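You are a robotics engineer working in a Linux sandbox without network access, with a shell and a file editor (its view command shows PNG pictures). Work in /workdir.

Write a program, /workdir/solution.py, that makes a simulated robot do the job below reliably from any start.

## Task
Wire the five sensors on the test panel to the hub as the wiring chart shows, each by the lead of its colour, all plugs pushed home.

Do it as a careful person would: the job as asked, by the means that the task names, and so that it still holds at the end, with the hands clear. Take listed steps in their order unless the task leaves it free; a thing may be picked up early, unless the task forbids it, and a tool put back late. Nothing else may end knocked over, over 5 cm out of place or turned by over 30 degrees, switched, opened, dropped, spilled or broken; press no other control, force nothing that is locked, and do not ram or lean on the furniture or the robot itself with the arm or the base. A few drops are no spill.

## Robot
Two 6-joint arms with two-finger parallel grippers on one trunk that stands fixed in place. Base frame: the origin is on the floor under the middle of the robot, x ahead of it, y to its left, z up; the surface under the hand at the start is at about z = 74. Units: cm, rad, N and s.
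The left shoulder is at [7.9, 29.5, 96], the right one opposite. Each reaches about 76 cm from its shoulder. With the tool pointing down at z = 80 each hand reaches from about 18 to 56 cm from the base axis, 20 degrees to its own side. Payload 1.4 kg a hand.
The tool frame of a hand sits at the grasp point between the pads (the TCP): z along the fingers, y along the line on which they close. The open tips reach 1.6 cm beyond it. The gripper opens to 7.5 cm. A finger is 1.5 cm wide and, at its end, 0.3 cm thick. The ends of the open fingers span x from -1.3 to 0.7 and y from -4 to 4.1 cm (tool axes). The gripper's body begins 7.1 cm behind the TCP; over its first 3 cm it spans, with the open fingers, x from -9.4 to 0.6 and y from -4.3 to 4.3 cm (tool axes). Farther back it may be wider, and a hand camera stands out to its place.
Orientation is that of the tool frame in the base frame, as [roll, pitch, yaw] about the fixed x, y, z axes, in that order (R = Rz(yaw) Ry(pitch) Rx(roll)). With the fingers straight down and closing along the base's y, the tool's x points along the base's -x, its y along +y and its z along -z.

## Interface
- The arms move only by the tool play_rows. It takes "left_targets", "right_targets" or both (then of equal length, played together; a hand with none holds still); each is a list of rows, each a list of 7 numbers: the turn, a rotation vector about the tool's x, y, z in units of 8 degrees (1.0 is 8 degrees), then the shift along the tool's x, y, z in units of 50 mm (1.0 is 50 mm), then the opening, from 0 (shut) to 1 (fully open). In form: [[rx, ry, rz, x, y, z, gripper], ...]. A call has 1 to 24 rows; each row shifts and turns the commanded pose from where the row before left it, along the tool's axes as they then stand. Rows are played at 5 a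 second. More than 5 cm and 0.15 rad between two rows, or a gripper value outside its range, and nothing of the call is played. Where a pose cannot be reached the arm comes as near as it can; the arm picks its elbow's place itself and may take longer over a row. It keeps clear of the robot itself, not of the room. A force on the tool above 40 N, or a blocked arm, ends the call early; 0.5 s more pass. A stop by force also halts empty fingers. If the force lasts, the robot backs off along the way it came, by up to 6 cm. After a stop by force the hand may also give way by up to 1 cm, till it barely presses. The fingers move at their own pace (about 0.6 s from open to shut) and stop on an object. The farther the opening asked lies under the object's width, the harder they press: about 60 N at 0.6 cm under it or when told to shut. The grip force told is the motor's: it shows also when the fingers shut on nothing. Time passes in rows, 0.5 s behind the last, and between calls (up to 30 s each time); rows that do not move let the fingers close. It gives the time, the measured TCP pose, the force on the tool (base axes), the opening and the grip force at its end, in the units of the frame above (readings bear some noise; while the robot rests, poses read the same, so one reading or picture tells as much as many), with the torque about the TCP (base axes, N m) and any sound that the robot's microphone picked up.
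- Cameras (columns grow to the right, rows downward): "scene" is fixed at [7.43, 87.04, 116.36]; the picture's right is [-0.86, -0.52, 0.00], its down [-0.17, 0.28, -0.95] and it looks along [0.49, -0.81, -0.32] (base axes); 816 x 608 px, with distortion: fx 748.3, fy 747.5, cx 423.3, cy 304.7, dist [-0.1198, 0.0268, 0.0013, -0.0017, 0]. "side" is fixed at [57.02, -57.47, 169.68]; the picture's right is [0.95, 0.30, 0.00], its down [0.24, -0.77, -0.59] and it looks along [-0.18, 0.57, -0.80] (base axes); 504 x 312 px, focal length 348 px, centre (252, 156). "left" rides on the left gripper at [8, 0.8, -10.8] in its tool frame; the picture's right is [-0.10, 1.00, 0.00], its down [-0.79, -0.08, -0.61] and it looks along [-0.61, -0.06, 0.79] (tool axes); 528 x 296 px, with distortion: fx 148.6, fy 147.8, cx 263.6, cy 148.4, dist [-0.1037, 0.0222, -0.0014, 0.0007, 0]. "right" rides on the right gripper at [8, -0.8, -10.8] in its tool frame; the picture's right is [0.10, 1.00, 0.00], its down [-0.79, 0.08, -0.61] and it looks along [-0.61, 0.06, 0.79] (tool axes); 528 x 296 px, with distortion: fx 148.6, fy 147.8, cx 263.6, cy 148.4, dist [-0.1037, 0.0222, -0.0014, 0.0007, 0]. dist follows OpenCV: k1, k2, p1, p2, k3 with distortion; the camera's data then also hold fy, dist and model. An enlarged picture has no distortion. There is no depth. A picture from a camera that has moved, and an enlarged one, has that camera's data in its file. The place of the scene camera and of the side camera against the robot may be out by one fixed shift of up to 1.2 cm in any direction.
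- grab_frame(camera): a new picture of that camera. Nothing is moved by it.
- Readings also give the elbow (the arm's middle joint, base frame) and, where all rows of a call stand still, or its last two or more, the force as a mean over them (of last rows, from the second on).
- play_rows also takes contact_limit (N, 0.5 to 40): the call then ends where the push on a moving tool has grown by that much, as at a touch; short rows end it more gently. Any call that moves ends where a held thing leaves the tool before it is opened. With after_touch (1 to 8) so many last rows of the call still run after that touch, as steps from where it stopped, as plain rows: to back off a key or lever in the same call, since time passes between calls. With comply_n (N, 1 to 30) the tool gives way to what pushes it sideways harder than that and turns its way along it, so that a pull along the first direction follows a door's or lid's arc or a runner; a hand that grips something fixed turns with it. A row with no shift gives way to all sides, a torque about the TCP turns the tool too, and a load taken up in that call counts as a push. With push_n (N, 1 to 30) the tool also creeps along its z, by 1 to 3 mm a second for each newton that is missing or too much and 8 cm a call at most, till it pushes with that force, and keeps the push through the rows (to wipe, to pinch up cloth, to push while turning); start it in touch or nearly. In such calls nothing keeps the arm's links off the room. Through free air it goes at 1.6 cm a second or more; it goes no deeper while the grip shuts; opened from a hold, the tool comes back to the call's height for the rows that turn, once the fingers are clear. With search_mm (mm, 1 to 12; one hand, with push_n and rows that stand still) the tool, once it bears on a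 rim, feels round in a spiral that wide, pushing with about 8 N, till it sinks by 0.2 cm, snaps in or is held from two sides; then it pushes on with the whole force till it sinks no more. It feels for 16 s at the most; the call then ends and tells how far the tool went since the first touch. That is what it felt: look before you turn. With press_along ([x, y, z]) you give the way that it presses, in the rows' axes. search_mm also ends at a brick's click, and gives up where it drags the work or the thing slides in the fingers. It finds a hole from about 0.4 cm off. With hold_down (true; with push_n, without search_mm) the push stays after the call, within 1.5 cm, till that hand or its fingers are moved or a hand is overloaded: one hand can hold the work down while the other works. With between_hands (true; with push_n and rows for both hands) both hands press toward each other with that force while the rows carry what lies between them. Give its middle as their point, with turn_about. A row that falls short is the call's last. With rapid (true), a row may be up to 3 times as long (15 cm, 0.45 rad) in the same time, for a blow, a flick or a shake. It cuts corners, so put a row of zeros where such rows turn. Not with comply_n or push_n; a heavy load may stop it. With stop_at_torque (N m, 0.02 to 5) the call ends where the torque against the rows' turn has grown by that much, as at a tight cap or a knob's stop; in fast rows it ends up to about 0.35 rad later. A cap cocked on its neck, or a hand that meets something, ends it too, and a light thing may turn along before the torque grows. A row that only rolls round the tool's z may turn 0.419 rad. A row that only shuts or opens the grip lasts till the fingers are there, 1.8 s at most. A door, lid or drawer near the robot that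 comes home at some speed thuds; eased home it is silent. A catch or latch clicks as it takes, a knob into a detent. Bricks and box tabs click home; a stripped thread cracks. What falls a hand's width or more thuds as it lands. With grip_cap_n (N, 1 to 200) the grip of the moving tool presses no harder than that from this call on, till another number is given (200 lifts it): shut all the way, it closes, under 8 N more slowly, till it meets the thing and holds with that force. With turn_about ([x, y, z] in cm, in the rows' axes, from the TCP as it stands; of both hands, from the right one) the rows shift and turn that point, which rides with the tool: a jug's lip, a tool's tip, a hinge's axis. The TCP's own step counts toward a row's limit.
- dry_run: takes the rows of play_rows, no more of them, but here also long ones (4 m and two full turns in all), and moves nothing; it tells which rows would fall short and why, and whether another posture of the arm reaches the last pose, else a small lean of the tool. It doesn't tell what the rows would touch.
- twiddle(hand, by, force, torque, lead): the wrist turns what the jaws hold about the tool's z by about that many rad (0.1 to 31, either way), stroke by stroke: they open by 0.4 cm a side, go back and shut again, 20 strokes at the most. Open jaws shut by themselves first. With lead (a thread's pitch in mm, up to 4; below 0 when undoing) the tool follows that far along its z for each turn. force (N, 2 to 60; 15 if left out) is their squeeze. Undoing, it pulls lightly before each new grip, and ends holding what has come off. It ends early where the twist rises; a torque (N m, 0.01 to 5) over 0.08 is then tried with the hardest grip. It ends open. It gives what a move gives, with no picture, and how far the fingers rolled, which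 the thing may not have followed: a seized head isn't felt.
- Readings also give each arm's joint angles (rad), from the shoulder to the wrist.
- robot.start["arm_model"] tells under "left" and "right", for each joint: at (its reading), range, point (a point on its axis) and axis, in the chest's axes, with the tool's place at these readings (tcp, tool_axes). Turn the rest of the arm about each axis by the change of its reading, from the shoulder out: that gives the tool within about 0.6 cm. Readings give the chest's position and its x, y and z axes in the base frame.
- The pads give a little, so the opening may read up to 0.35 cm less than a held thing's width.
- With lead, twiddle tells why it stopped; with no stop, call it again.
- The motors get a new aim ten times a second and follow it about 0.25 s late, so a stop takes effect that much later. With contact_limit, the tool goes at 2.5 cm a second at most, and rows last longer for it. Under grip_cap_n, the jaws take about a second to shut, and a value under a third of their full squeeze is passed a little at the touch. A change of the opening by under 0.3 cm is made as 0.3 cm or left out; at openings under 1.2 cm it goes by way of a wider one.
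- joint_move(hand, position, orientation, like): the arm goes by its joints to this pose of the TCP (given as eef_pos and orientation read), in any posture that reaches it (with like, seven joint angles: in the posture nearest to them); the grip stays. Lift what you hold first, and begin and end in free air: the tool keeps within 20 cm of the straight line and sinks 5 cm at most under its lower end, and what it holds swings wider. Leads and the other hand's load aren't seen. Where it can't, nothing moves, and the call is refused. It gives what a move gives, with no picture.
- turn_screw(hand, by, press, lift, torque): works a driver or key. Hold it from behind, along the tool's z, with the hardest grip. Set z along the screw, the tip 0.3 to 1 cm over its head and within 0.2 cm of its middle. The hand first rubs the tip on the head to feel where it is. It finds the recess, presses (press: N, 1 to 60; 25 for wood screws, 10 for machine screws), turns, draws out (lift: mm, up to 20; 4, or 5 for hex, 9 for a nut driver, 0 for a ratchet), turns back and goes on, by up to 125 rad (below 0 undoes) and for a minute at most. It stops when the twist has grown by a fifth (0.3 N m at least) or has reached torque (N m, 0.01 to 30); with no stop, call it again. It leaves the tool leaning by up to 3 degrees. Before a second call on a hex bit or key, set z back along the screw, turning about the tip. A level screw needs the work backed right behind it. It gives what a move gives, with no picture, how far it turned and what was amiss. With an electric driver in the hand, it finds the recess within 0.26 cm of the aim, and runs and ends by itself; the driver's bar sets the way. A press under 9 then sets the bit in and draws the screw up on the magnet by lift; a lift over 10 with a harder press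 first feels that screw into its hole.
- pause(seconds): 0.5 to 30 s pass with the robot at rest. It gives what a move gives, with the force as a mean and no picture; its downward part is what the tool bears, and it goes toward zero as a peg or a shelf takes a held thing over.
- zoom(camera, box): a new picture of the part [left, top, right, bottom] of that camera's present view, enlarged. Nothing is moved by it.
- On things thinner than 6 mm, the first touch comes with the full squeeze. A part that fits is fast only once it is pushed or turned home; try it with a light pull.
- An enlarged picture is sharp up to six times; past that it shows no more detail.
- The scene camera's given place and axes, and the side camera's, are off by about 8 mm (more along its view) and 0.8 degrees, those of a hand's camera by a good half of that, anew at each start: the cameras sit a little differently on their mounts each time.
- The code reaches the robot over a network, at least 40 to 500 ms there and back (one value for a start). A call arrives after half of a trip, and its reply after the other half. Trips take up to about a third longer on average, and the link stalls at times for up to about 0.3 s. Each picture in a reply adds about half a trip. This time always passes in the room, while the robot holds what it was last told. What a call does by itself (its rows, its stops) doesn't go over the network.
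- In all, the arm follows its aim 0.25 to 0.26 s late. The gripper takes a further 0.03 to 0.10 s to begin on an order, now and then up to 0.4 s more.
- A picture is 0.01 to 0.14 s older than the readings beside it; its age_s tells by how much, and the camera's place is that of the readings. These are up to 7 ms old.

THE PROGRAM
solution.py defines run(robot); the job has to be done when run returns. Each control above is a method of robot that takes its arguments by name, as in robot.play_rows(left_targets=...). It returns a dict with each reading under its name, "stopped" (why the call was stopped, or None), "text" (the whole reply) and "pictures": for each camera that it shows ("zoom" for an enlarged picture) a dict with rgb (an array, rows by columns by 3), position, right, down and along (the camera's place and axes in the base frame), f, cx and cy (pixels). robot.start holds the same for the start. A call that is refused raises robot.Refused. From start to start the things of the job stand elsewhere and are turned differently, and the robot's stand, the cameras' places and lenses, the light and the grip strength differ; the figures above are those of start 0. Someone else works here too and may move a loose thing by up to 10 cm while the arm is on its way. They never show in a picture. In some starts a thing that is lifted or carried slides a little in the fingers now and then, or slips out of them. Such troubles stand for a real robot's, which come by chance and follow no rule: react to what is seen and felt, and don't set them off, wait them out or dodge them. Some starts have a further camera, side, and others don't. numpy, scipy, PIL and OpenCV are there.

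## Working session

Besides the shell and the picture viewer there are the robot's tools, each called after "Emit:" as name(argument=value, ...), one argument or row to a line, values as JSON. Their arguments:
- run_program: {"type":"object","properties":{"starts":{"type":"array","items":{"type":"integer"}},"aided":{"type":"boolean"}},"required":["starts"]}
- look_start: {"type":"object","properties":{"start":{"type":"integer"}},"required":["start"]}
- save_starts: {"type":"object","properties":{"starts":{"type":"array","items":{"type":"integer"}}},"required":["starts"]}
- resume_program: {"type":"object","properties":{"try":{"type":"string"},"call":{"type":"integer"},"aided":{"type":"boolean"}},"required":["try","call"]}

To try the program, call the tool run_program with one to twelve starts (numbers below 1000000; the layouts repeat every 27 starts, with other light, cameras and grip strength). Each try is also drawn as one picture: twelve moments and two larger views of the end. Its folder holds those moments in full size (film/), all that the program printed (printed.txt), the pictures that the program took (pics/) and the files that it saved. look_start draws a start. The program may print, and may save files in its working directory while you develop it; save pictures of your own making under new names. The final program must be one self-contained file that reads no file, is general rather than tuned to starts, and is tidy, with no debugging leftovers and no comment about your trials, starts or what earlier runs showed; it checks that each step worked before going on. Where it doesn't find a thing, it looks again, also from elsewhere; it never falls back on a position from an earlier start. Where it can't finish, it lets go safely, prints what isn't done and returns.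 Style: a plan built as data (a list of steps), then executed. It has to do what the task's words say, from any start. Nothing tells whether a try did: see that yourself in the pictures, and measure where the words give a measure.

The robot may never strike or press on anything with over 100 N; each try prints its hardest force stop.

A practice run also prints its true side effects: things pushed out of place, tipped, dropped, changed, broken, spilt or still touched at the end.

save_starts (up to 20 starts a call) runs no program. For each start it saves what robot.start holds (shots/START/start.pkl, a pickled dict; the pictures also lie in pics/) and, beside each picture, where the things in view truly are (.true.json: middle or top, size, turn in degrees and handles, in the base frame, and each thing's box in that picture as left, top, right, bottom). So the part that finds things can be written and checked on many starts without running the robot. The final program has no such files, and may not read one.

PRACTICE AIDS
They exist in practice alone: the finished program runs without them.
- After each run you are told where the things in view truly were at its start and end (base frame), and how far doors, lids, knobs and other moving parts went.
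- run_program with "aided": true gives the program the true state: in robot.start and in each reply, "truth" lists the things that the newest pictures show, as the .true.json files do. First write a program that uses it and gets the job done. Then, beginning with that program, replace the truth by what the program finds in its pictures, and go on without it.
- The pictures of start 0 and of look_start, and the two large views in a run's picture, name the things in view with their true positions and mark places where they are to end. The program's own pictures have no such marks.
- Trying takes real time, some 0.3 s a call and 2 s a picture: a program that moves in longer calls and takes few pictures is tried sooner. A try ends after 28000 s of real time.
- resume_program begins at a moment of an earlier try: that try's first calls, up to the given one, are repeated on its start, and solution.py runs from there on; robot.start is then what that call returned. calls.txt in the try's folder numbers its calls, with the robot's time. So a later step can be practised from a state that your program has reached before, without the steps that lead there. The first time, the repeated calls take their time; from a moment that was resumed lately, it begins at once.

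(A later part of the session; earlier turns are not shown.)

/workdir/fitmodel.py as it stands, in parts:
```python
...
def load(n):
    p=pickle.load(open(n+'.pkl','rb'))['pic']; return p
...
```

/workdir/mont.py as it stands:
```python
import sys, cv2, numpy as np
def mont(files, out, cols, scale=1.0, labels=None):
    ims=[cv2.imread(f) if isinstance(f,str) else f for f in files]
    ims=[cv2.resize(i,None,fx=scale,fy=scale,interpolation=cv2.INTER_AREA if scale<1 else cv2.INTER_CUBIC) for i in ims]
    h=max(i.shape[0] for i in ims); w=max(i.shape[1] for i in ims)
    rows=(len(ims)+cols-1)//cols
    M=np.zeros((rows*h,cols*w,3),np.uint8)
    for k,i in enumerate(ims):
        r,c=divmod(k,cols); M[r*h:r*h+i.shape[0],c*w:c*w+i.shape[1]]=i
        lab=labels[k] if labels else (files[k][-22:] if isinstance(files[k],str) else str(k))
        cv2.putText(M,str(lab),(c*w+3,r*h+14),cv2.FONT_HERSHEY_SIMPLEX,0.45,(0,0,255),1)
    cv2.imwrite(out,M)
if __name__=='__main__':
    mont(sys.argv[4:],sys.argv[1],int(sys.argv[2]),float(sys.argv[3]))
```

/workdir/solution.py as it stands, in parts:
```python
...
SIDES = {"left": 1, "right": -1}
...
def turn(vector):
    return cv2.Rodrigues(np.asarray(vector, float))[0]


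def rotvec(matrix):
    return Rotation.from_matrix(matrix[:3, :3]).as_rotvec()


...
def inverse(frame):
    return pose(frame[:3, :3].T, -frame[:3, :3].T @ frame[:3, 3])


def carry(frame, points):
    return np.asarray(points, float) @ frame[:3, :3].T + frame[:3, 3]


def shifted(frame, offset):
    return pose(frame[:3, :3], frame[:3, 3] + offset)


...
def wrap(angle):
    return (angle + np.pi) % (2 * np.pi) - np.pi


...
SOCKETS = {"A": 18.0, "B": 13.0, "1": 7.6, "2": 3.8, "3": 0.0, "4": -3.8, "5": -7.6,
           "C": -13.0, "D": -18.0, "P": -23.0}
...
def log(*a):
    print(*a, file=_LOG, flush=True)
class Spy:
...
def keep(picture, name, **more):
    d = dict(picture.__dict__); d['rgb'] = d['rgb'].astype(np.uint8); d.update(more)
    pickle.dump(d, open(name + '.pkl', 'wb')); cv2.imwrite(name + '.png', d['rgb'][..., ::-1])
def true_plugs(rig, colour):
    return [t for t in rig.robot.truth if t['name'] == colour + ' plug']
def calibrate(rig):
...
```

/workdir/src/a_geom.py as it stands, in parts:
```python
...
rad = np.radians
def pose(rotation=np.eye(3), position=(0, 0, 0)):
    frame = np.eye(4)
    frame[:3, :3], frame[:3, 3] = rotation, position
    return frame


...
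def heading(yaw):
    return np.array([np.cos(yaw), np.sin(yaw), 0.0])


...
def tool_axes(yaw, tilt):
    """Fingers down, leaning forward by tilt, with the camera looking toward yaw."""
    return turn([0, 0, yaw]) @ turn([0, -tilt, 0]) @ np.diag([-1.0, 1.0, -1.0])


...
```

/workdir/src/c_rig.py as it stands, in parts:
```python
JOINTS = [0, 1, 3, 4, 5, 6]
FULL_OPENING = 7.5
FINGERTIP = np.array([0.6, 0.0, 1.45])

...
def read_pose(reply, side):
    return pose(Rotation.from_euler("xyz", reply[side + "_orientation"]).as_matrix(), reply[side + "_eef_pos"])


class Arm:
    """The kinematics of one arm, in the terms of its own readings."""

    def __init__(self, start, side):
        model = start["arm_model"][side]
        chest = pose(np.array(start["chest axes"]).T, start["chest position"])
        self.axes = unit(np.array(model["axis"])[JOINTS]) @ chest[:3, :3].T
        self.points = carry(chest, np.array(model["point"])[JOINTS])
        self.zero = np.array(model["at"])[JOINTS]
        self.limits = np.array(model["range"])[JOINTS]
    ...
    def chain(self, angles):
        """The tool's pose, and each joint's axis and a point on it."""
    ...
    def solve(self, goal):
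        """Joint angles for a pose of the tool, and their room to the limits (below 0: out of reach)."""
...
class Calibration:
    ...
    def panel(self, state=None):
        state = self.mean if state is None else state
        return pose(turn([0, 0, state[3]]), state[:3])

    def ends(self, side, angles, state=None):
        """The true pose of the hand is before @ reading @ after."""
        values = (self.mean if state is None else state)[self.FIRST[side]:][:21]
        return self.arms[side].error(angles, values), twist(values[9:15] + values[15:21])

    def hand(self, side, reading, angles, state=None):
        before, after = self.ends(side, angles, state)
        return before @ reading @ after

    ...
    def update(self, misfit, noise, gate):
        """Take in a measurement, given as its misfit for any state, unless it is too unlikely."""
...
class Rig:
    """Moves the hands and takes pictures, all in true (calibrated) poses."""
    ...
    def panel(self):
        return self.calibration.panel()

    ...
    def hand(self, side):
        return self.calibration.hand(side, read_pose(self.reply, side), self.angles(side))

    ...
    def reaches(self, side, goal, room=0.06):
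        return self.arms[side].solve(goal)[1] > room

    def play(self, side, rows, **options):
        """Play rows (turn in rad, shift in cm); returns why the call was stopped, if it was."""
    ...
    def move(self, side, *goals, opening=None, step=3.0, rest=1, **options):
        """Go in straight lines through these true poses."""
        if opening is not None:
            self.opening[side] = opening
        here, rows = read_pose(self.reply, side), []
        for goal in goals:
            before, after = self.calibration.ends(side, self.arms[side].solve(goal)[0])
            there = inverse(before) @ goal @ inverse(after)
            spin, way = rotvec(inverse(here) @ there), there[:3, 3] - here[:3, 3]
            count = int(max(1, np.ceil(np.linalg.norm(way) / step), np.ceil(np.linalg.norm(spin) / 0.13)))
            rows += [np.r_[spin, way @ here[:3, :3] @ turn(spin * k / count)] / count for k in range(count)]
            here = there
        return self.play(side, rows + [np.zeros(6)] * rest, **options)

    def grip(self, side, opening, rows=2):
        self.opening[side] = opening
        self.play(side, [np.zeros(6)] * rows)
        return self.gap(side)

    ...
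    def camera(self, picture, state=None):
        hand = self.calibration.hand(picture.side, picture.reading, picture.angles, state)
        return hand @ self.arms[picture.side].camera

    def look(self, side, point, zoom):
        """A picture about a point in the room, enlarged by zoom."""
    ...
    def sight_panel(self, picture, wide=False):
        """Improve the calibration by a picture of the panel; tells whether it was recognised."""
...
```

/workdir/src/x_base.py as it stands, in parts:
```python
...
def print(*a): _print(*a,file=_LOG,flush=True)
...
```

View /workdir/start0/pics/000_side.png

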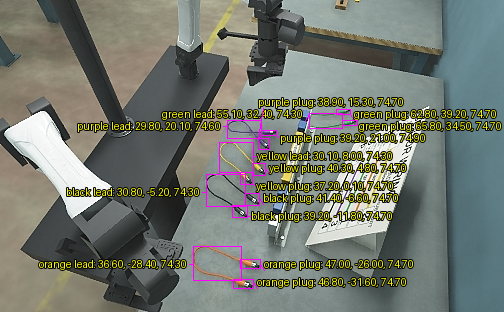

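View /workdir/start0/pics/000_scene.png

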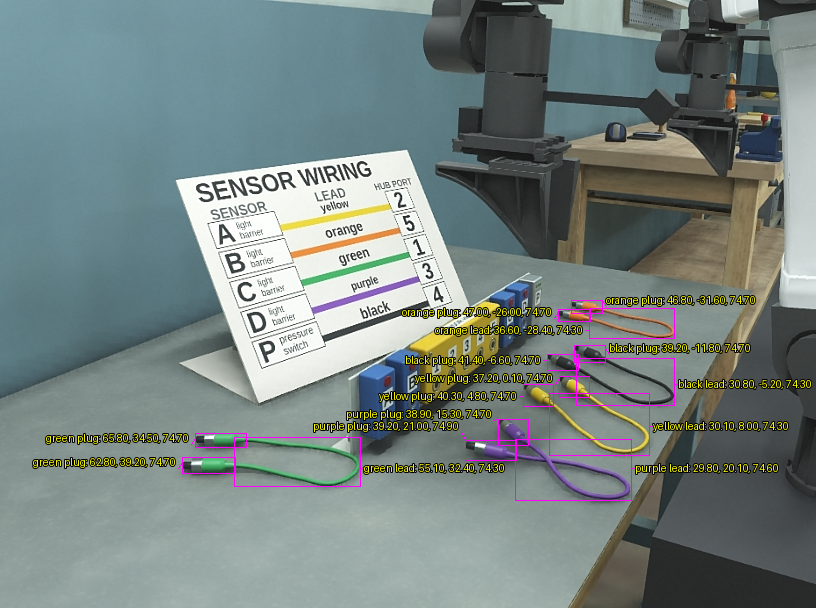

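```bash
cd /workdir; ls tmp | head -80; ls shots/0 shots/0/pics; cat shots/0/pics/000_scene.true.json | head -c 3000; ls runs/008_start0 runs/005_start0; cat plotlay.py
```

```text
005_start0.png
005_start26.png
006_start1.png
006_start16.png
a.png
b.png
lay.pkl
pnp.pkl
shots/0:
pics
start.pkl

shots/0/pics:
000_left.json
000_left.png
000_left.true.json
000_right.json
000_right.png
000_right.true.json
000_scene.json
000_scene.png
000_scene.true.json
000_side.json
000_side.png
000_side.true.json
{"time_s": 0.0, "things": [{"name": "yellow lead", "centre": [30.1, 8.0, 74.3], "corners": [[27.1, 13.0, 74.2], [24.9, 8.8, 74.2], [34.7, 1.8, 74.7], [37.7, 6.4, 74.7]], "top_z": 74.7, "box": [549, 393, 649, 455]}, {"name": "yellow plug", "centre": [40.3, 4.8, 74.7], "size": [1.5, 1.5, 4.5], "yaw": -122.0, "tilt": 90, "foot_top_z": [74.0, 75.5], "box": [523, 384, 553, 406]}, {"name": "yellow plug", "centre": [37.2, 0.1, 74.7], "size": [1.5, 1.5, 4.5], "yaw": -123.0, "tilt": 90, "foot_top_z": [74.0, 75.5], "box": [559, 376, 589, 397]}, {"name": "orange lead", "centre": [36.6, -28.4, 74.3], "corners": [[31.5, -25.6, 74.2], [32.1, -30.7, 74.2], [43.7, -31.5, 74.7], [44.0, -25.9, 74.7]], "top_z": 74.7, "box": [589, 308, 674, 338]}, {"name": "orange plug", "centre": [47.0, -26.0, 74.7], "size": [1.5, 1.5, 4.5], "yaw": -92.0, "tilt": 90, "foot_top_z": [74.0, 75.5], "box": [558, 309, 590, 321]}, {"name": "orange plug", "centre": [46.8, -31.6, 74.7], "size": [1.5, 1.5, 4.5], "yaw": -92.0, "tilt": 90, "foot_top_z": [74.0, 75.5], "box": [571, 300, 602, 313]}, {"name": "green lead", "centre": [55.1, 32.4, 74.3], "corners": [[60.2, 37.6, 74.7], [49.5, 33.7, 74.2], [50.8, 29.0, 74.2], [63.2, 32.8, 74.7]], "top_z": 74.7, "box": [234, 437, 360, 486]}, {"name": "green plug", "centre": [62.8, 39.2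, 74.7], "size": [1.5, 1.5, 4.5], "yaw": -57.0, "tilt": 90, "foot_top_z": [74.0, 75.5], "box": [182, 457, 235, 473]}, {"name": "green plug", "centre": [65.8, 34.5, 74.7], "size": [1.5, 1.5, 4.5], "yaw": -57.0, "tilt": 90, "foot_top_z": [74.0, 75.5], "box": [195, 433, 246, 447]}, {"name": "purple lead", "centre": [29.8, 20.1, 74.6], "corners": [[24.9, 22.5, 74.4], [24.1, 19.1, 74.2], [36.3, 17.0, 74.8], [36.2, 20.3, 74.7]], "top_z": 75.1, "box": [515, 439, 631, 500]}, {"name": "purple plug", "centre": [39.2, 21.0, 74.9], "size": [1.5, 1.5, 4.5], "yaw": 103.0, "tilt": 94, "foot_top_z": [74.0, 75.8], "box": [465, 440, 516, 460]}, {"name": "purple plug", "centre": [38.9, 15.3, 74.7], "size": [1.5, 1.5, 4.5], "yaw": 56.0, "tilt": 90, "foot_top_z": [74.0, 75.5], "box": [498, 419, 528, 445]}, {"name": "black lead", "centre": [30.8, -5.2, 74.3], "corners": [[27.6, -0.7, 74.2], [25.3, -4.9, 74.2], [36.4, -10.6, 74.7], [38.6, -5.5, 74.7]], "top_z": 74.7, "box": [576, 358, 674, 405]}, {"name": "black plug", "centre": [41.4, -6.6, 74.7], "size": [1.5, 1.5, 4.5], "yaw": -113.0, "tilt": 90, "foot_top_z": [74.0, 75.5], "box": [547, 354, 578, 370]}, {"name": "black plug", "centre": [39.2, -11.8, 74.7], "size": [1.5, 1.5, 4.5], "yaw": -113.0, "tilt": 90, "foot_top_z": [74.0, 75.5], "box": [574, 345, 605, 362]}]}runs/005_start0:
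calls.txt
film
film.png
left00f.pkl
left00f.png
left00z.pkl
left00z.png
left01f.pkl
left01f.png
left01z.pkl
left01z.png
left02f.pkl
left02f.png
left02z.pkl
left02z.png
left03f.pkl
left03f.png
left03z.pkl
left03z.png
left04f.pkl
left04f.png
left04z.pkl
left04z.png
left05f.pkl
left05f.png
left05z.pkl
left05z.png
left06f.pkl
left06f.png
left06z.pkl
left06z.png
left07f.pkl
left07f.png
left07z.pkl
left07z.png
left08f.pkl
left08f.png
left08z.pkl
left08z.png
left09f.pkl
left09f.png
left09z.pkl
left09z.png
left10f.pkl
left10f.png
left10z.pkl
left10z.png
left11f.pkl
left11f.png
left11z.pkl
left11z.png
left12f.pkl
left12f.png
left12z.pkl
left12z.png
left13f.pkl
left13f.png
left13z.pkl
left13z.png
log.pkl
pics
printed.txt
right00f.pkl
right00f.png
right00z.pkl
right00z.png
right01f.pkl
right01f.png
right01z.pkl
right01z.png
right02f.pkl
right02f.png
right02z.pkl
right02z.png
right03f.pkl
right03f.png
right03z.pkl
right03z.png
right04f.pkl
right04f.png
right04z.pkl
right04z.png
right05f.pkl
right05f.png
right05z.pkl
right05z.png
right06f.pkl
right06f.png
right06z.pkl
right06z.png
right07f.pkl
right07f.png
right07z.pkl
right07z.png
right08f.pkl
right08f.png
right08z.pkl
right08z.png
right09f.pkl
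right09f.png
right09z.pkl
right09z.png
right10f.pkl
right10f.png
right10z.pkl
right10z.png
right11f.pkl
right11f.png
right11z.pkl
right11z.png
right12f.pkl
right12f.png
right12z.pkl
right12z.png
right13f.pkl
right13f.png
right13z.pkl
right13z.png
solution.py

runs/008_start0:
calls.txt
film
film.png
g0.pkl
g0.png
g1.pkl
g1.png
g1_scene.png
g2.pkl
g2.png
g2_scene.png
g3.pkl
g3.png
g3_scene.png
i0.pkl
i0.png
i1.pkl
i1.png
i1_scene.png
i1_side.png
i2_scene.png
i3.pkl
i3.png
i3_scene.png
i4_scene.png
i5_scene.png
i5_side.png
out.txt
pics
printed.txt
solution.py
import json,glob,pickle,numpy as np,cv2
from mont import mont
COL=dict(yellow=(0,220,220),orange=(0,130,255),green=(0,180,0),purple=(200,0,150),black=(0,0,0))
ims=[]
for s in range(27):
    th={}
    for f in glob.glob(f'shots/{s}/pics/*.true.json'):
        for t in json.load(open(f))['things']:
            th[(t['name'],tuple(t['centre']))]=t
    d=pickle.load(open(f'shots/{s}/start.pkl','rb'))
    im=np.full((260,400,3),255,np.uint8)
    P=lambda x,y:(int(200-y*4),int(330-x*4))
    for x in range(20,80,10): cv2.line(im,P(x,-50),P(x,50),(220,220,220))
    for y in range(-40,50,10): cv2.line(im,P(0,y),P(90,y),(220,220,220))
    for t in th.values():
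        if t['name'].split()[0] not in COL: print('   ',t); continue
        c=COL[t['name'].split()[0]]
        if 'plug' in t['name']:
            a=np.radians(t['yaw']); 
            v=np.array([-np.sin(a),np.cos(a)])*2.25
            cv2.line(im,P(*(t['centre'][:2]-v)),P(*(t['centre'][:2]+v)),c,5)
        else:
            cv2.polylines(im,[np.array([P(*p[:2]) for p in t['corners']])],True,c,1)
    ims.append(im)
    print(s,list(d['pictures']),d['left_eef_pos'],d['right_eef_pos'],d['pictures']['scene']['position'],d['pictures']['scene']['rgb'].shape,d['pictures']['scene']['f'],d['pictures']['left']['rgb'].shape,d['pictures']['left']['f'],d['chest position'], [ (t['centre'][2],t['tilt']) for t in th.values() if 'plug' in t['name'] and t['tilt']!=90], np.median([t['centre'][2] for t in th.values() if 'plug' in t['name']]))
mont(ims,'tmp/a.png',5,1.0)
```

```bash
cd /workdir; python3 - <<'E'
import json,glob,pickle,numpy as np,cv2
from mont import mont
COL=dict(yellow=(0,200,220),orange=(0,100,255),green=(0,180,0),purple=(200,0,150),black=(0,0,0))
lay=pickle.load(open('tmp/lay.pkl','rb')); print(type(lay), lay if len(str(lay))<1500 else str(lay)[:600])
ims=[]
for s in range(27):
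    th={}
    for f in glob.glob(f'shots/{s}/pics/*.true.json'):
        for t in json.load(open(f))['things']:
            th[(t['name'],tuple(t['centre']))]=t
    im=np.full((210,400,3),255,np.uint8)
    P=lambda x,y:(int(200-y*3.6),int(275-x*3.6))
    for x in range(20,80,10): cv2.line(im,P(x,-50),P(x,50),(220,220,220))
    for y in range(-50,60,10): cv2.line(im,P(0,y),P(90,y),(220,220,220))
    l=lay[s]; x,y,a=l[0],l[1],l[2]
    cv2.line(im,P(x,y+19.5),P(x,y-24.5),(200,120,0),4)
    for t in th.values():
        if t['name'].split()[0] not in COL: continue
        c=COL[t['name'].split()[0]]
        if 'plug' in t['name']:
            a=np.radians(t['yaw']); 
            v=np.array([-np.sin(a),np.cos(a)])*2.25
            cv2.line(im,P(*(t['centre'][:2]-v)),P(*(t['centre'][:2]+v)),c,4)
        else:
            cv2.polylines(im,[np.array([P(*p[:2]) for p in t['corners']])],True,c,1)
    ims.append(im)
mont(ims,'tmp/a.png',4,1.0)
E
python3 mont.py tmp/b.png 3 1.0 runs/008_start0/{g0,g1,g2,g3,i0,i3}.png
```

```text
<class 'dict'> {0: array([ 4.91419233e+01,  7.06178043e+00, -5.39313178e-03]), 1: array([ 5.06545536e+01,  3.01738035e-01, -3.52860184e-03]), 2: array([ 4.91489465e+01,  2.07536050e+00, -8.49991439e-03]), 3: array([ 5.80255310e+01,  4.39967272e+00, -3.00464533e-02]), 4: array([ 5.27322729e+01, -8.10086988e+00,  3.01295576e-02]), 5: array([5.16793782e+01, 1.23633498e+00, 2.42810008e-02]), 6: array([ 5.07649865e+01, -1.07761887e+01, -1.20189141e-02]), 7: array([ 5.35666061e+01, -5.80479102e+00, -1.13866005e-02]), 8: array([ 5.02122436e+01, -2.14870820e+00,  1.97611096e-02]), 9: array([ 5.00955644e+01, -3.96628
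```

View /workdir/tmp/a.png

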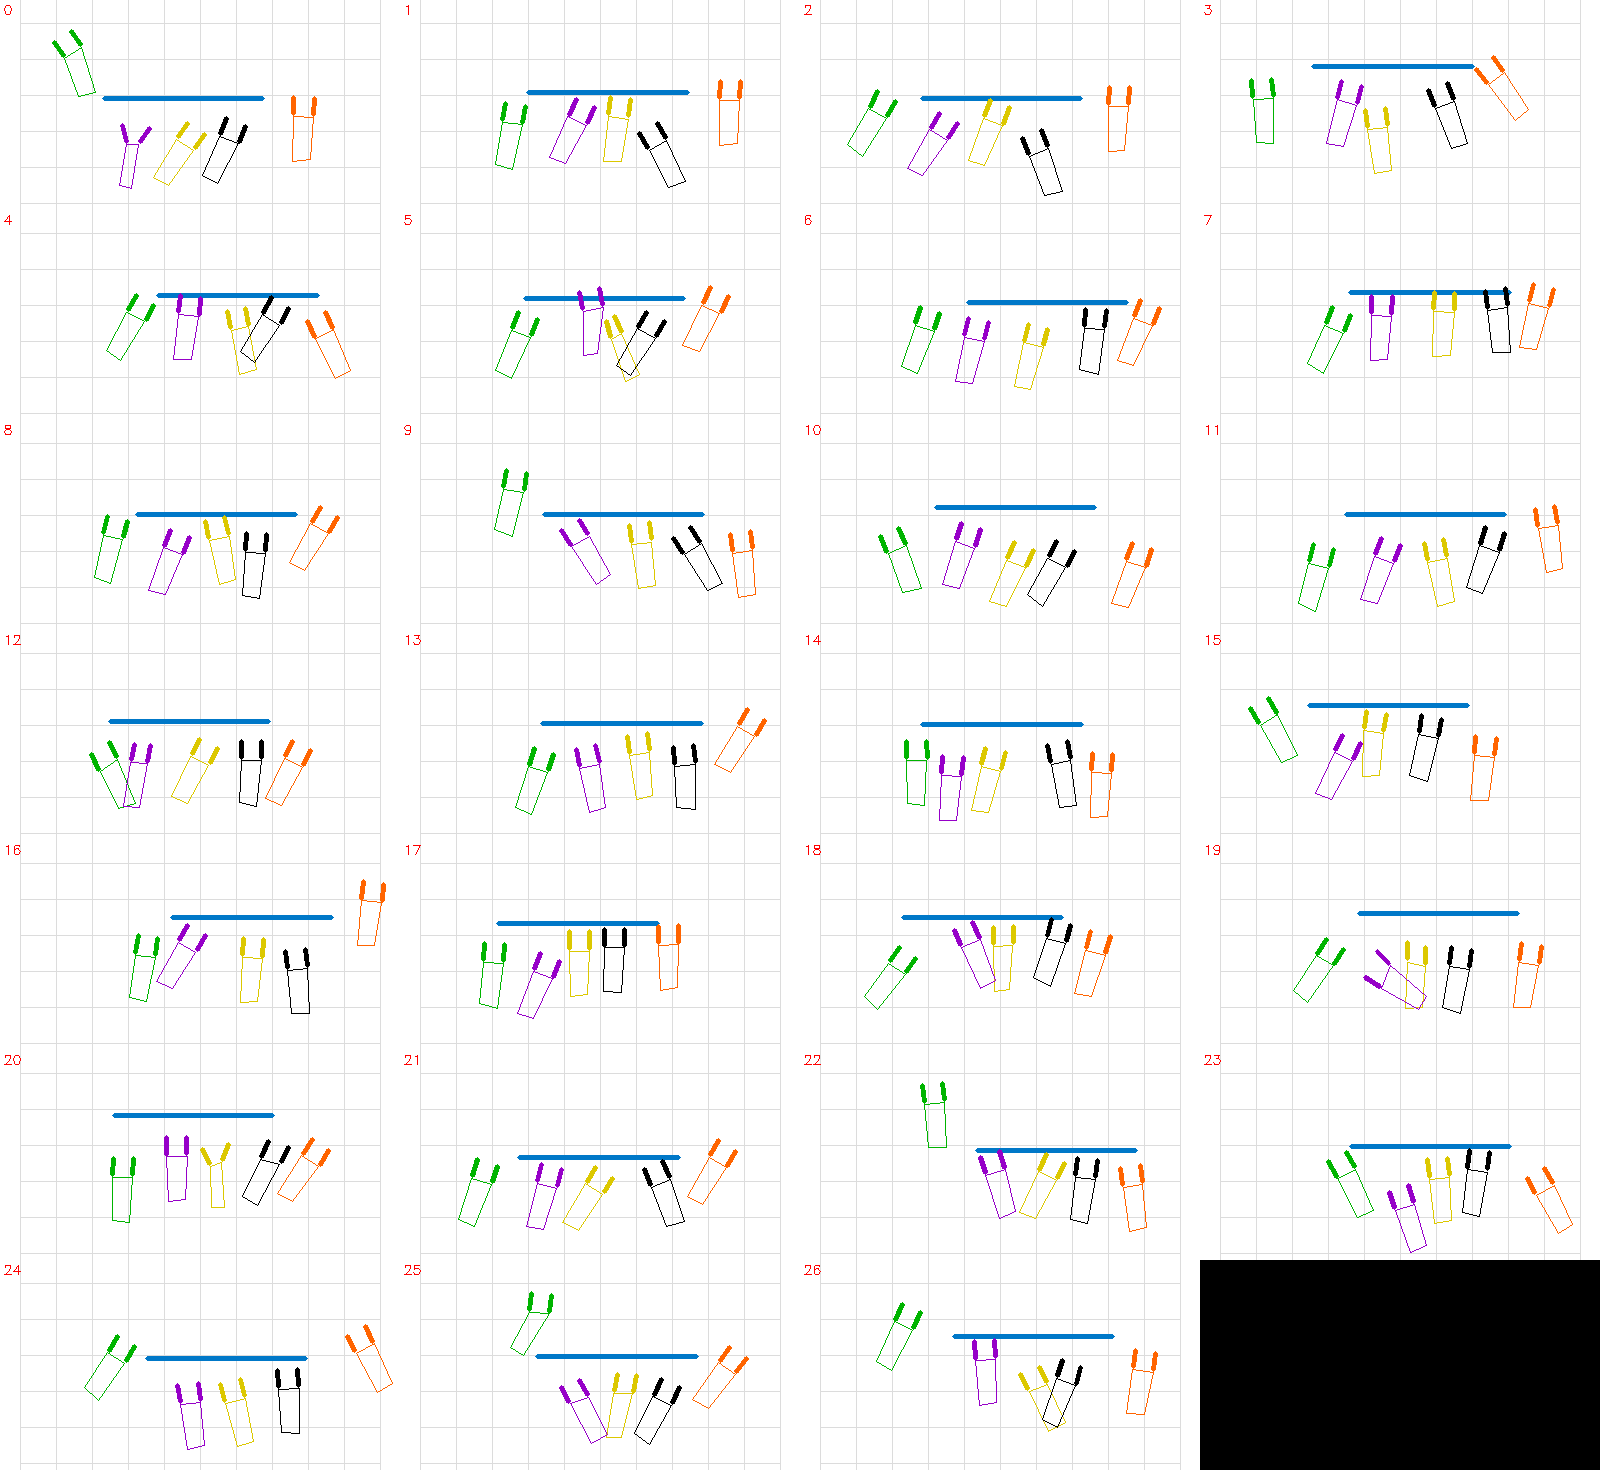

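View /workdir/tmp/b.png

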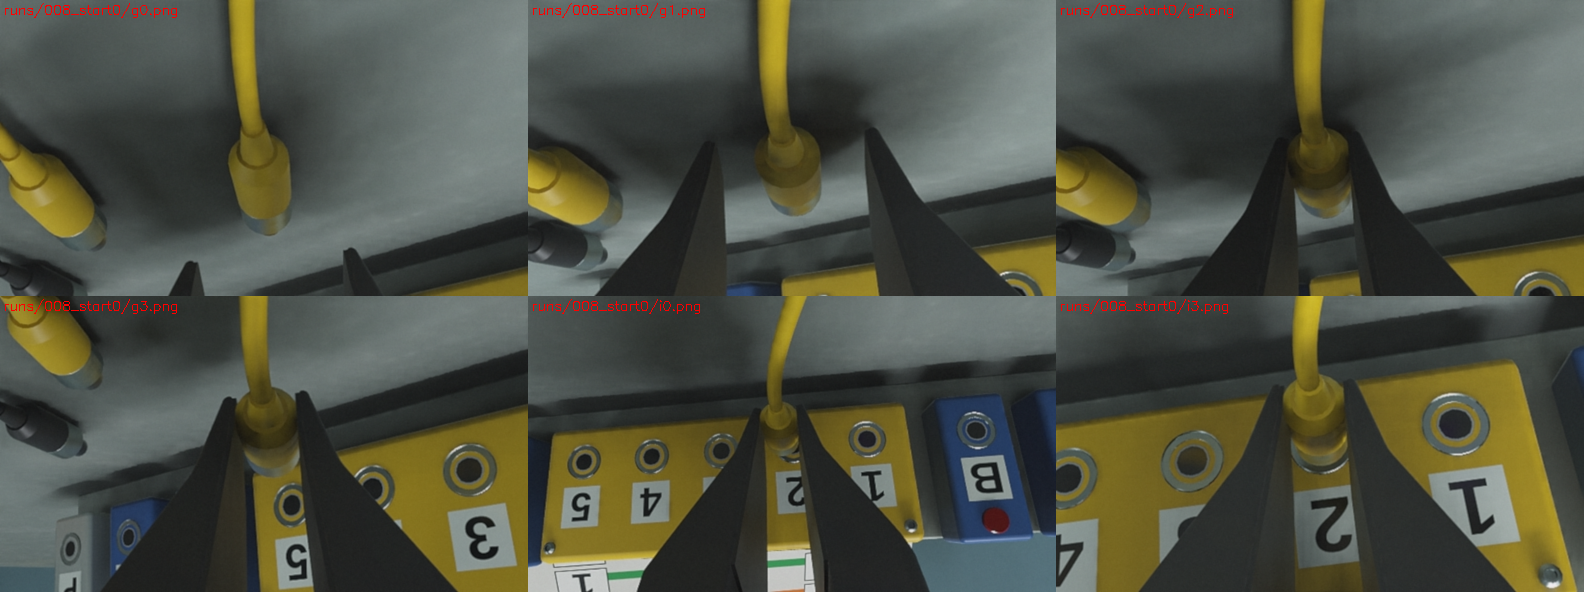

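```bash
cd /workdir; cat > lib.py <<'E'
import sys
def load(*names):
    g={}
    exec(compile(''.join(open(f'/workdir/src/{n}.py').read() for n in names),'solution','exec'),g)
    return g
E
cat > t_reach.py <<'E'
from lib import load
globals().update(load('a_geom','b_panel','c_rig'))
import pickle,time
st=pickle.load(open('shots/0/start.pkl','rb')); arm=Arm(st,'left'); print(arm.limits, arm.points, arm.axes, arm.tool, sep='\n')
def at(point,yaw,tilt):
    R=tool_axes(yaw,tilt); return pose(R,np.array(point)-R@FINGERTIP+[0,0,-0.62]+heading(yaw)*-0.1)
t=time.time();n=0
for tilt in (38,0):
  print('tilt',tilt)
  for x in (62,54,46,38,30):
    row=''
    for y in (45,30,15,5,-5,-15,-25):
        ok=[a for a in range(-180,180,15) if arm.solve(at([x,y,74.75],rad(a),rad(tilt)))[1]>0.06]; n+=24
        row+=f'{(str(min(ok))+".."+str(max(ok))+("*" if len(ok)!=(max(ok)-min(ok))//15+1 else "")) if ok else "-":>12}'
    print(x,row)
print((time.time()-t)/n)
E
python3 t_reach.py; for s in $(seq 0 39); do python3 - <<E
import pickle
d=pickle.load(open('/workdir/shots/$s/start.pkl','rb')); print($s,d['chest position'],list(d['pictures']),end='; ') if $s%4==0 else 0
E
done
```

```text
[[-2.58309  3.01942]
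 [-1.53589  2.05949]
 [ 0.03491  3.05433]
 [-1.53589  1.53589]
 [ 0.03491  3.10669]
 [-2.05949  2.05949]]
[[  6.02  30.01  91.91]
 [  7.95  29.49  96.  ]
 [ 13.17  28.1  121.84]
 [ 37.48  21.61 123.7 ]
 [ 41.28  20.6  116.3 ]
 [ 37.46  21.63 112.77]]
[[ 0.00000000e+00  0.00000000e+00 -1.00000000e+00]
 [ 2.57892927e-01  9.66173503e-01  0.00000000e+00]
 [ 2.57892927e-01  9.66173503e-01  0.00000000e+00]
 [ 2.57892927e-01  9.66173503e-01  0.00000000e+00]
 [ 9.66172266e-01 -2.57892597e-01 -1.59995407e-03]
 [ 6.99995037e-04 -3.69997377e-03  9.99992910e-01]]
[[-9.99997550e-01  2.10127546e-03 -6.96108548e-04  3.30500000e+01]
 [ 2.09868550e-03  9.99990950e-01  3.70070060e-03  2.16900000e+01]
 [ 7.03878439e-04  3.69923062e-03 -9.99992910e-01  9.96800000e+01]
 [ 0.00000000e+00  0.00000000e+00  0.00000000e+00  1.00000000e+00]]
tilt 38
62      -45..75     -60..60     -75..45     -60..15           -           -           -
54     -75..105     -90..90    -105..75    -105..45     -90..15           -           -
46     -75..120     -90..90    -120..75    -120..60    -120..30      -90..0           -
38     -60..120     -90..90    -120..60    -135..60    -135..45    -120..15    -75..-45
30     -60..120     -90..90    -120..60    -135..45    -150..30    -150..30   -105..-15
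tilt 0
62            -           -           -           -           -           -           -
54    -90..135*   -105..105   -135..90*   -135..90*           -           -           -
46     -90..135   -120..120    -135..90    -150..75   -150..75*           -           -
38     -90..135   -120..120    -135..90    -150..75    -165..60           -           -
30     -90..150   -120..120    -150..90    -165..75    -165..60   -180..45*           -
0.0017596071674710228
0 [0.02, 0.01, 96.0] ['scene', 'right', 'left', 'side']; 4 [-0.01, -0.0, 96.0] ['scene', 'right', 'left', 'side']; 8 [0.03, 0.01, 96.01] ['scene', 'right', 'left', 'side']; 12 [-0.0, -0.0, 95.99] ['scene', 'right', 'left', 'side']; 16 [-0.01, -0.0, 96.01] ['scene', 'right', 'left', 'side']; 20 [-0.01, -0.01, 96.01] ['scene', 'right', 'left', 'side']; 24 [0.0, 0.01, 95.98] ['scene', 'right', 'left', 'side']; 28 [-0.0, 0.01, 96.01] ['scene', 'right', 'left', 'side']; 32 [0.0, -0.02, 95.99] ['scene', 'right', 'left', 'side']; 36 [-0.01, 0.01, 96.0] ['scene', 'right', 'left', 'side']; 
```

```bash
cd /workdir; python3 - <<'E'
s=open('src/c_rig.py').read()
s=s.replace('''        here, rows = read_pose(self.reply, side), []
        for goal in goals:
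            before, after = self.calibration.ends(side, self.arms[side].solve(goal)[0])
            there = inverse(before) @ goal @ inverse(after)
            spin, way = rotvec(inverse(here) @ there), there[:3, 3] - here[:3, 3]
            count = int(max(1, np.ceil(np.linalg.norm(way) / step), np.ceil(np.linalg.norm(spin) / 0.13)))
            rows += [np.r_[spin, way @ here[:3, :3] @ turn(spin * k / count)] / count for k in range(count)]
            here = there
        return self.play(side, rows + [np.zeros(6)] * rest, **options)
''','''        path = [read_pose(self.reply, side)] + [self.as_read(side, goal) for goal in goals]
        return self.play(side, rows_through(path, step) + [np.zeros(6)] * rest, **options)

    def as_read(self, side, goal):
        before, after = self.calibration.ends(side, self.arms[side].solve(goal)[0])
        return inverse(before) @ goal @ inverse(after)

    def press(self, side, point, direction, forces):
        """Push at a point with these forces in turn, by winding up each soft joint as the force needs it."""
        arm, angles = self.arms[side], self.angles(side)
        start, axes, points = arm.chain(angles)
        windup = np.cross(axes, point - points) @ direction / 100 / STIFFNESS
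        path = [start] + [arm.chain(angles + force * windup)[0] for force in forces]
        return self.play(side, rows_through(path, 4.5))
''')
s=s.replace('''class Arm:
''','''def rows_through(path, step):
    """Rows (turn, shift) in the tool's own axes that lead straight from pose to pose."""
    rows = []
    for here, there in zip(path, path[1:]):
        spin, way = rotvec(inverse(here) @ there), there[:3, 3] - here[:3, 3]
        count = int(max(1, np.ceil(np.linalg.norm(way) / step), np.ceil(np.linalg.norm(spin) / 0.14)))
        rows += [np.r_[spin, way @ here[:3, :3] @ turn(spin * k / count)] / count for k in range(count)]
    return rows


class Arm:
''',1)
s=s.replace('''FULL_OPENING = 7.5
''','''STIFFNESS = np.array([80.0, 80.0, 80.0, 10.0, 10.0, 10.0])
FULL_OPENING = 7.5
''')
open('src/c_rig.py','w').write(s)
E
cat > src/x_aided.py <<'E'

TILT=rad(38)
def plug_pose(p,yaw): return pose(turn([0,0,yaw]),p)
def hold(tilt=TILT):
    R=tool_axes(0,tilt); return pose(R,-R@FINGERTIP+[-0.1,0,-0.62])
def yaw_of(T): return np.arctan2(T[1,0],T[0,0])
N=[0]
def save(rig,pic,tag,**more):
    N[0]+=1; keep(pic,f'p{N[0]:03d}_{tag}',truth=rig.robot.truth,table=rig.table,panel=rig.panel,hand=rig.hand(pic.side),gap=rig.gap(pic.side),cam=rig.arms[pic.side].camera,**more)
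def truth_plugs(rig,colour):
    lead=[t for t in rig.robot.truth if t['name']==colour+' lead']; out=[]
    for t in true_plugs(rig,colour):
        c=np.array(t['centre'],float); a=rad(t['yaw']+90)
        if lead:
            cs=np.array(lead[0]['corners'])
            if np.linalg.norm(cs-(c+3*heading(a)),axis=1).min()<np.linalg.norm(cs-(c-3*heading(a)),axis=1).min(): a+=np.pi
        out.append(plug_pose(c-0.9*heading(a),wrap(a)))
    return out
def park(rig,side):
    H=rig.hand(side); P=pose(tool_axes(0,0),[28,42*SIDES[side],96])
    if np.linalg.norm(H[:3,3]-P[:3,3])>4: rig.move(side,shifted(H,[0,0,max(0,90-H[2,3])]),P,step=4.5)
def survey(rig,side,p,tag):
    park(rig,'left' if side=='right' else 'right')
    sh=rig.arms[side].points[0]; radial=np.arctan2(p[1]-sh[1],p[0]-sh[0])
    for yaw,tilt in ((0,0),(radial/2,0),(radial/2,10),(radial,10),(radial,20)):
        R=tool_axes(yaw,rad(tilt)); cam=np.array([p[0],p[1],rig.table+28])-heading(yaw)*28*np.tan(rad(15+tilt))
        G=pose(R,cam-R@rig.arms[side].camera[:3,3])
        if rig.reaches(side,G): break
    H=rig.hand(side)
    rig.move(side,shifted(H,[0,0,max(0,86-H[2,3])]),G,step=4)
    pic=rig.look(side,[p[0],p[1],rig.table],2.2); save(rig,pic,tag)
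def loose(rig,colour):
    return [P for P in truth_plugs(rig,colour) if P[2,3]<rig.table+2.6 or carry(inverse(rig.panel),P[:3,3])[0]<-4]
def pick(rig,side,P,colour):
    G=P@hold()
    rig.move(side,shifted(G,[0,0,7]),opening=3.2,step=4); save(rig,rig.look(side,P[:3,3],3),'pre_'+colour,plug=P)
    rig.move(side,shifted(G,[0,0,2.5])); save(rig,rig.look(side,P[:3,3],4),'near_'+colour,plug=P)
    Q=min(truth_plugs(rig,colour),key=lambda Q:np.linalg.norm(Q[:3,3]-P[:3,3]))
    if np.linalg.norm(Q[:3,3]-P[:3,3])>0.5: log('MOVED',P[:3,3],Q[:3,3]); return False
    rig.move(side,shifted(G,[0,0,-0.8]),step=.4,contact_limit=5); log('tip z',carry(rig.hand(side),FINGERTIP),rig.table)
    save(rig,rig.look(side,P[:3,3],4),'down_'+colour,plug=P)
    gap=rig.grip(side,0,3); save(rig,rig.look(side,P[:3,3],4),'shut_'+colour,plug=P)
    rig.move(side,shifted(G,[0,0,6.5])); held(rig,side,colour,'up')
    return 1.2<rig.gap(side)<1.6
def held(rig,side,colour,tag,zoom=4):
    X=rig.hand(side)@inverse(hold()); pic=rig.look(side,X[:3,3],zoom); save(rig,pic,tag+'_'+colour,plug=X)
    ts=true_plugs(rig,colour)
    if ts:
        t=min(ts,key=lambda t:np.linalg.norm(t['centre']-X[:3,3])); log('   held',tag,carry(inverse(X),t['centre'])-[0.9,0,0],'yaw',t['yaw']+90-np.degrees(yaw_of(X)),'tilt',t['tilt'],'gap',rig.gap(side))
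    return pic
def seat(rig,sock,out=0,up=0): return rig.panel@pose(position=[-2.2-out,SOCKETS[sock],up])
def front(rig,side):
    X=rig.hand(side)@inverse(hold()); x=carry(inverse(rig.panel),X[:3,3])
    if x[0]>-5 and abs(x[1]+2.5)>22: return [shifted(rig.hand(side),[-x[0]-8,0,0])]
    return []
def insert(rig,side,sock,colour):
    rig.move(side,*front(rig,side),seat(rig,sock,4.5,3.5)@hold(),seat(rig,sock,4,0)@hold())
    for out in (2.8,1.7,None):
        pic=held(rig,side,colour,'app',2.5); ok=rig.sight_panel(pic)
        log('   sight',ok,'err',carry(inverse(seat(rig,sock)),carry(rig.hand(side)@inverse(hold()),[3.15,0,0]))-[3.15,0,0])
        if out: rig.move(side,seat(rig,sock,out)@hold())
    held(rig,side,colour,'mouth')
    rig.move(side,seat(rig,sock,0)@hold(),step=.5); held(rig,side,colour,'in')
    log('   in',carry(inverse(seat(rig,sock)),carry(rig.hand(side)@inverse(hold()),[3.15,0,0]))-[3.15,0,0])
    rig.press(side,seat(rig,sock)[:3,3],rig.panel[:3,0],[6,12,18,24,24,24,24,24,18,12,6,0,0]); snapped='snap' in rig.reply['text']
    log('   pushed',snapped,carry(inverse(seat(rig,sock)),carry(rig.hand(side)@inverse(hold()),[3.15,0,0]))-[3.15,0,0])
    held(rig,side,colour,'home')
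    rig.grip(side,2.4); rig.move(side,shifted(rig.hand(side),[-.5,0,6])); save(rig,rig.look(side,seat(rig,sock)[:3,3],4),'left_'+colour,plug=seat(rig,sock))
    log('RESULT',colour,sock,snapped,[carry(inverse(seat(rig,sock)),t['centre'])-[.9,0,0] for t in true_plugs(rig,colour)])
    return snapped
def place(rig,side,Q):
    G=Q@hold()
    rig.move(side,*front(rig,side),shifted(G,[0,0,6.5]),shifted(G,[0,0,2]))
    rig.move(side,shifted(G,[0,0,-.8]),step=.4,contact_limit=5); rig.grip(side,3.2); rig.move(side,shifted(G,[0,0,8]))
def run(robot):
    rig=Rig(Spy(robot)); calibrate(rig)
    where=dict(green=26,purple=9,yellow=-3,black=-17,orange=-31)
    for colour,socks in (('black','P4'),('yellow','2A'),('purple','3D'),('green','1C'),('orange','5B')):
        p=carry(rig.panel,[-8,where[colour],0])
        for sock in socks:
            for attempt in range(4):
                log('==',colour,sock,attempt)
                survey(rig,'left' if p[1]>0 else 'right',p,'survey_'+colour)
                rig.robot.grab_frame(camera='side' if 'side' in robot.start['pictures'] else 'scene')
                Ps=loose(rig,colour)
                if not Ps:
                    rig.look('left' if p[1]>0 else 'right',p,1); Ps=loose(rig,colour)
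                if not Ps: log('none');  p=carry(rig.panel,[-12,SOCKETS[socks[0]],0]); continue
                S=seat(rig,sock); P=min(Ps,key=lambda P:abs(P[1,3]-S[1,3])); P[2,3]=rig.table+.75
                log('plug',carry(inverse(rig.panel),P[:3,3]),np.degrees(yaw_of(P)))
                if len(Ps)>1: p=[Q for Q in Ps if Q is not P][0][:3,3]
                can=[s for s in SIDES if rig.reaches(s,P@hold()) and rig.reaches(s,shifted(P@hold(),[0,0,7]))]
                ins=[s for s in SIDES if rig.reaches(s,S@hold(),.12)]
                both=sorted(set(can)&set(ins),key=lambda s:-SIDES[s]*(S[1,3]+P[1,3]))
                if not can: log('UNREACHABLE'); break
                side=both[0] if both else can[0]
                park(rig,'left' if side=='right' else 'right')
                if not pick(rig,side,P,colour): rig.grip(side,3.2); p=P[:3,3]; continue
                if both:
                    if insert(rig,side,sock,colour): break
                    p=S[:3,3]-[6,0,0]
                else:
                    Q=plug_pose([rig.panel[0,3]-10,np.clip(S[1,3],-8,8),rig.table+.75],0); log('TRANSFER'); place(rig,side,Q); p=Q[:3,3]
    for s in SIDES: survey(rig,s,carry(rig.panel,[-8,10*SIDES[s],0]),'end')
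    park(rig,'right')
E
cat src/{a_geom,b_panel,c_rig,x_dev,x_aided}.py > solution.py; python3 -c "import solution"
```

```text
(no output)
```

Emit:
run_program(
  starts=[0,1,3,16],
  aided=true,
)

```text
start 0: the program ran to its end; ended at 398 s after 406 calls; force stops 0; side effects: none; picture: runs/013_start0/film.png
truly, at the start (base frame, cm): yellow lead middle [30.1, 8.0, 74.3]; yellow plug middle [40.3, 4.8, 74.7], turned -122.0 degrees; yellow plug middle [37.2, 0.1, 74.7], turned -123.0 degrees; orange lead middle [36.6, -28.4, 74.3]; orange plug middle [47.0, -26.0, 74.7], turned -92.0 degrees; orange plug middle [46.8, -31.6, 74.7], turned -92.0 degrees; green lead middle [55.1, 32.4, 74.3]; green plug middle [62.8, 39.2, 74.7], turned -57.0 degrees; green plug middle [65.8, 34.5, 74.7], turned -57.0 degrees; purple lead middle [29.8, 20.1, 74.6]; purple plug middle [39.2, 21.0, 74.9], turned 103.0 degrees; purple plug middle [38.9, 15.3, 74.7], turned 56.0 degrees; black lead middle [30.8, -5.2, 74.3]; black plug middle [41.4, -6.6, 74.7], turned -113.0 degrees; black plug middle [39.2, -11.8, 74.7], turned -113.0 degrees
truly, at the end (base frame, cm): yellow lead middle [43.9, 15.0, 78.6]; yellow plug middle [47.6, 11.3, 77.9], turned -90.0 degrees; yellow plug middle [47.6, 25.4, 78.0], turned -87.0 degrees; orange lead middle [39.6, 10.1, 77.4]; orange plug middle [47.6, -0.1, 78.0], turned -90.0 degrees; orange plug middle [47.6, 20.5, 78.0], turned -89.0 degrees; green lead middle [55.1, 32.4, 74.3]; green plug middle [62.8, 39.2, 74.7], turned -57.0 degrees; green plug middle [65.8, 34.5, 74.7], turned -57.0 degrees; purple lead middle [34.3, 7.7, 74.7]; purple plug middle [37.9, 17.0, 74.7], turned 167.0 degrees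; purple plug middle [43.1, 8.6, 77.6], turned 88.0 degrees; black lead middle [38.7, -5.8, 76.2]; black plug middle [47.6, 3.7, 78.0], turned -90.0 degrees; black plug middle [47.6, -15.5, 77.9], turned -91.0 degrees

start 1: the program ran to its end; ended at 418 s after 390 calls; force stops 0; side effects: none; picture: runs/013_start1/film.png
truly, at the start (base frame, cm): yellow lead middle [36.5, -4.3, 74.3]; yellow plug middle [47.0, -2.7, 74.7], turned -97.0 degrees; yellow plug middle [46.4, -8.3, 74.7], turned -97.0 degrees; orange lead middle [41.2, -35.9, 74.3]; orange plug middle [51.6, -33.3, 74.7], turned -91.0 degrees; orange plug middle [51.5, -38.9, 74.7], turned -91.0 degrees; green lead middle [34.9, 25.4, 74.3]; green plug middle [45.5, 26.7, 74.7], turned -98.0 degrees; green plug middle [44.7, 21.1, 74.7], turned -98.0 degrees; purple lead middle [36.2, 9.4, 74.3]; purple plug middle [46.7, 7.6, 74.7], turned -115.0 degrees; purple plug middle [44.4, 2.5, 74.7], turned -115.0 degrees; black lead middle [29.7, -19.6, 74.3]; black plug middle [37.4, -12.2, 74.7], turned -61.0 degrees; black plug middle [40.1, -17.1, 74.7], turned -61.0 degrees
truly, at the end (base frame, cm): yellow lead middle [37.5, -9.5, 74.5]; yellow plug middle [43.4, -0.7, 74.7], turned -52.0 degrees; yellow plug middle [48.5, -8.9, 74.7], turned -74.0 degrees; orange lead middle [39.4, -0.2, 78.3]; orange plug middle [47.6, -10.1, 78.0], turned -90.0 degrees; orange plug middle [47.6, 10.5, 78.0], turned -90.0 degrees; green lead middle [40.5, -4.9, 76.7]; green plug middle [47.6, -15.5, 78.0], turned -91.0 degrees; green plug middle [47.6, 5.1, 78.0], turned -89.0 degrees; purple lead middle [37.4, -12.2, 75.4]; purple plug middle [43.3, 1.8, 74.8], turned -36.0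 degrees; purple plug middle [47.6, -20.5, 78.0], turned -90.0 degrees; black lead middle [38.6, -15.9, 76.1]; black plug middle [47.5, -6.3, 77.9], turned -88.0 degrees; black plug middle [47.6, -25.5, 78.0], turned -91.0 degrees

start 3: the program ran to its end; ended at 480 s after 448 calls; force stops 0; side effects: none; picture: runs/013_start3/film.png
truly, at the start (base frame, cm): yellow lead middle [33.6, 5.3, 74.3]; yellow plug middle [43.4, 9.4, 74.7], turned -83.0 degrees; yellow plug middle [44.1, 3.8, 74.7], turned -82.0 degrees; orange lead middle [48.7, -31.0, 74.3]; orange plug middle [55.4, -22.7, 74.7], turned -54.0 degrees; orange plug middle [58.7, -27.2, 74.7], turned -54.0 degrees; green lead middle [41.6, 37.5, 74.3]; green plug middle [51.7, 41.0, 74.7], turned -86.0 degrees; green plug middle [52.1, 35.4, 74.7], turned -86.0 degrees; purple lead middle [40.9, 16.7, 74.3]; purple plug middle [51.6, 16.7, 74.7], turned -105.0 degrees; purple plug middle [50.2, 11.3, 74.7], turned -105.0 degrees; black lead middle [40.5, -15.1, 74.3]; black plug middle [49.1, -8.8, 74.7], turned -69.0 degrees; black plug middle [51.2, -14.0, 74.7], turned -69.0 degrees
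truly, at the end (base frame, cm): yellow lead middle [42.9, 18.7, 76.7]; yellow plug middle [51.0, 12.8, 74.8], turned -100.0 degrees; yellow plug middle [52.2, 25.4, 78.0], turned -87.0 degrees; orange lead middle [44.0, 6.0, 78.0]; orange plug middle [52.6, -0.1, 78.0], turned -90.0 degrees; orange plug middle [48.0, 18.2, 74.8], turned -52.0 degrees; green lead middle [45.1, 4.7, 76.7]; green plug middle [52.6, -5.5, 78.0], turned -91.0 degrees; green plug middle [52.5, 15.1, 77.9], turned -88.0 degrees; purple lead middle [43.7, 0.1, 77.0]; purple plug middle [47.1, 14.9, 74.8], turned -26.0 degrees; purple plug middle [52.6, -10.4, 78.0], turned -93.0 degrees; black lead middle [43.9, -4.5, 78.2]; black plug middle [52.6, 3.7, 78.0], turned -90.0 degrees; black plug middle [52.6, -15.4, 78.0], turned -94.0 degrees

start 16: the program ran to its end; ended at 418 s after 351 calls; force stops 0; side effects: none; picture: runs/013_start16/film.png
truly, at the start (base frame, cm): yellow lead middle [36.3, -14.0, 74.3]; yellow plug middle [46.8, -11.9, 74.7], turned -93.0 degrees; yellow plug middle [46.4, -17.5, 74.7], turned -93.0 degrees; orange lead middle [52.0, -46.9, 74.3]; orange plug middle [62.5, -45.2, 74.7], turned -96.0 degrees; orange plug middle [61.9, -50.8, 74.7], turned -96.0 degrees; green lead middle [36.9, 16.2, 74.3]; green plug middle [47.5, 17.5, 74.7], turned -98.0 degrees; green plug middle [46.7, 12.0, 74.7], turned -98.0 degrees; purple lead middle [40.3, 7.2, 74.3]; purple plug middle [50.6, 4.5, 74.7], turned -120.0 degrees; purple plug middle [47.9, -0.3, 74.7], turned -120.0 degrees; black lead middle [33.2, -27.8, 74.3]; black plug middle [43.1, -24.0, 74.7], turned -84.0 degrees; black plug middle [43.7, -29.6, 74.7], turned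 -84.0 degrees
truly, at the end (base frame, cm): yellow lead middle [42.6, -10.3, 75.7]; yellow plug middle [52.6, -8.6, 78.0], turned -92.0 degrees; yellow plug middle [41.0, -0.7, 75.0], turned 6.0 degrees; orange lead middle [44.6, -10.1, 77.7]; orange plug middle [52.6, -20.1, 78.0], turned -91.0 degrees; orange plug middle [52.6, 0.5, 78.0], turned -90.0 degrees; green lead middle [45.1, -14.8, 77.6]; green plug middle [52.6, -25.4, 78.0], turned -92.0 degrees; green plug middle [52.6, -4.9, 78.0], turned -90.0 degrees; purple lead middle [44.5, -21.4, 76.9]; purple plug middle [52.6, -30.5, 78.0], turned -90.0 degrees; purple plug middle [52.6, -12.5, 78.0], turned -90.0 degrees; black lead middle [41.4, -8.0, 74.7]; black plug middle [50.4, -3.2, 74.9], turned -133.0 degrees; black plug middle [46.2, -22.3, 74.8], turned -134.0 degrees
```

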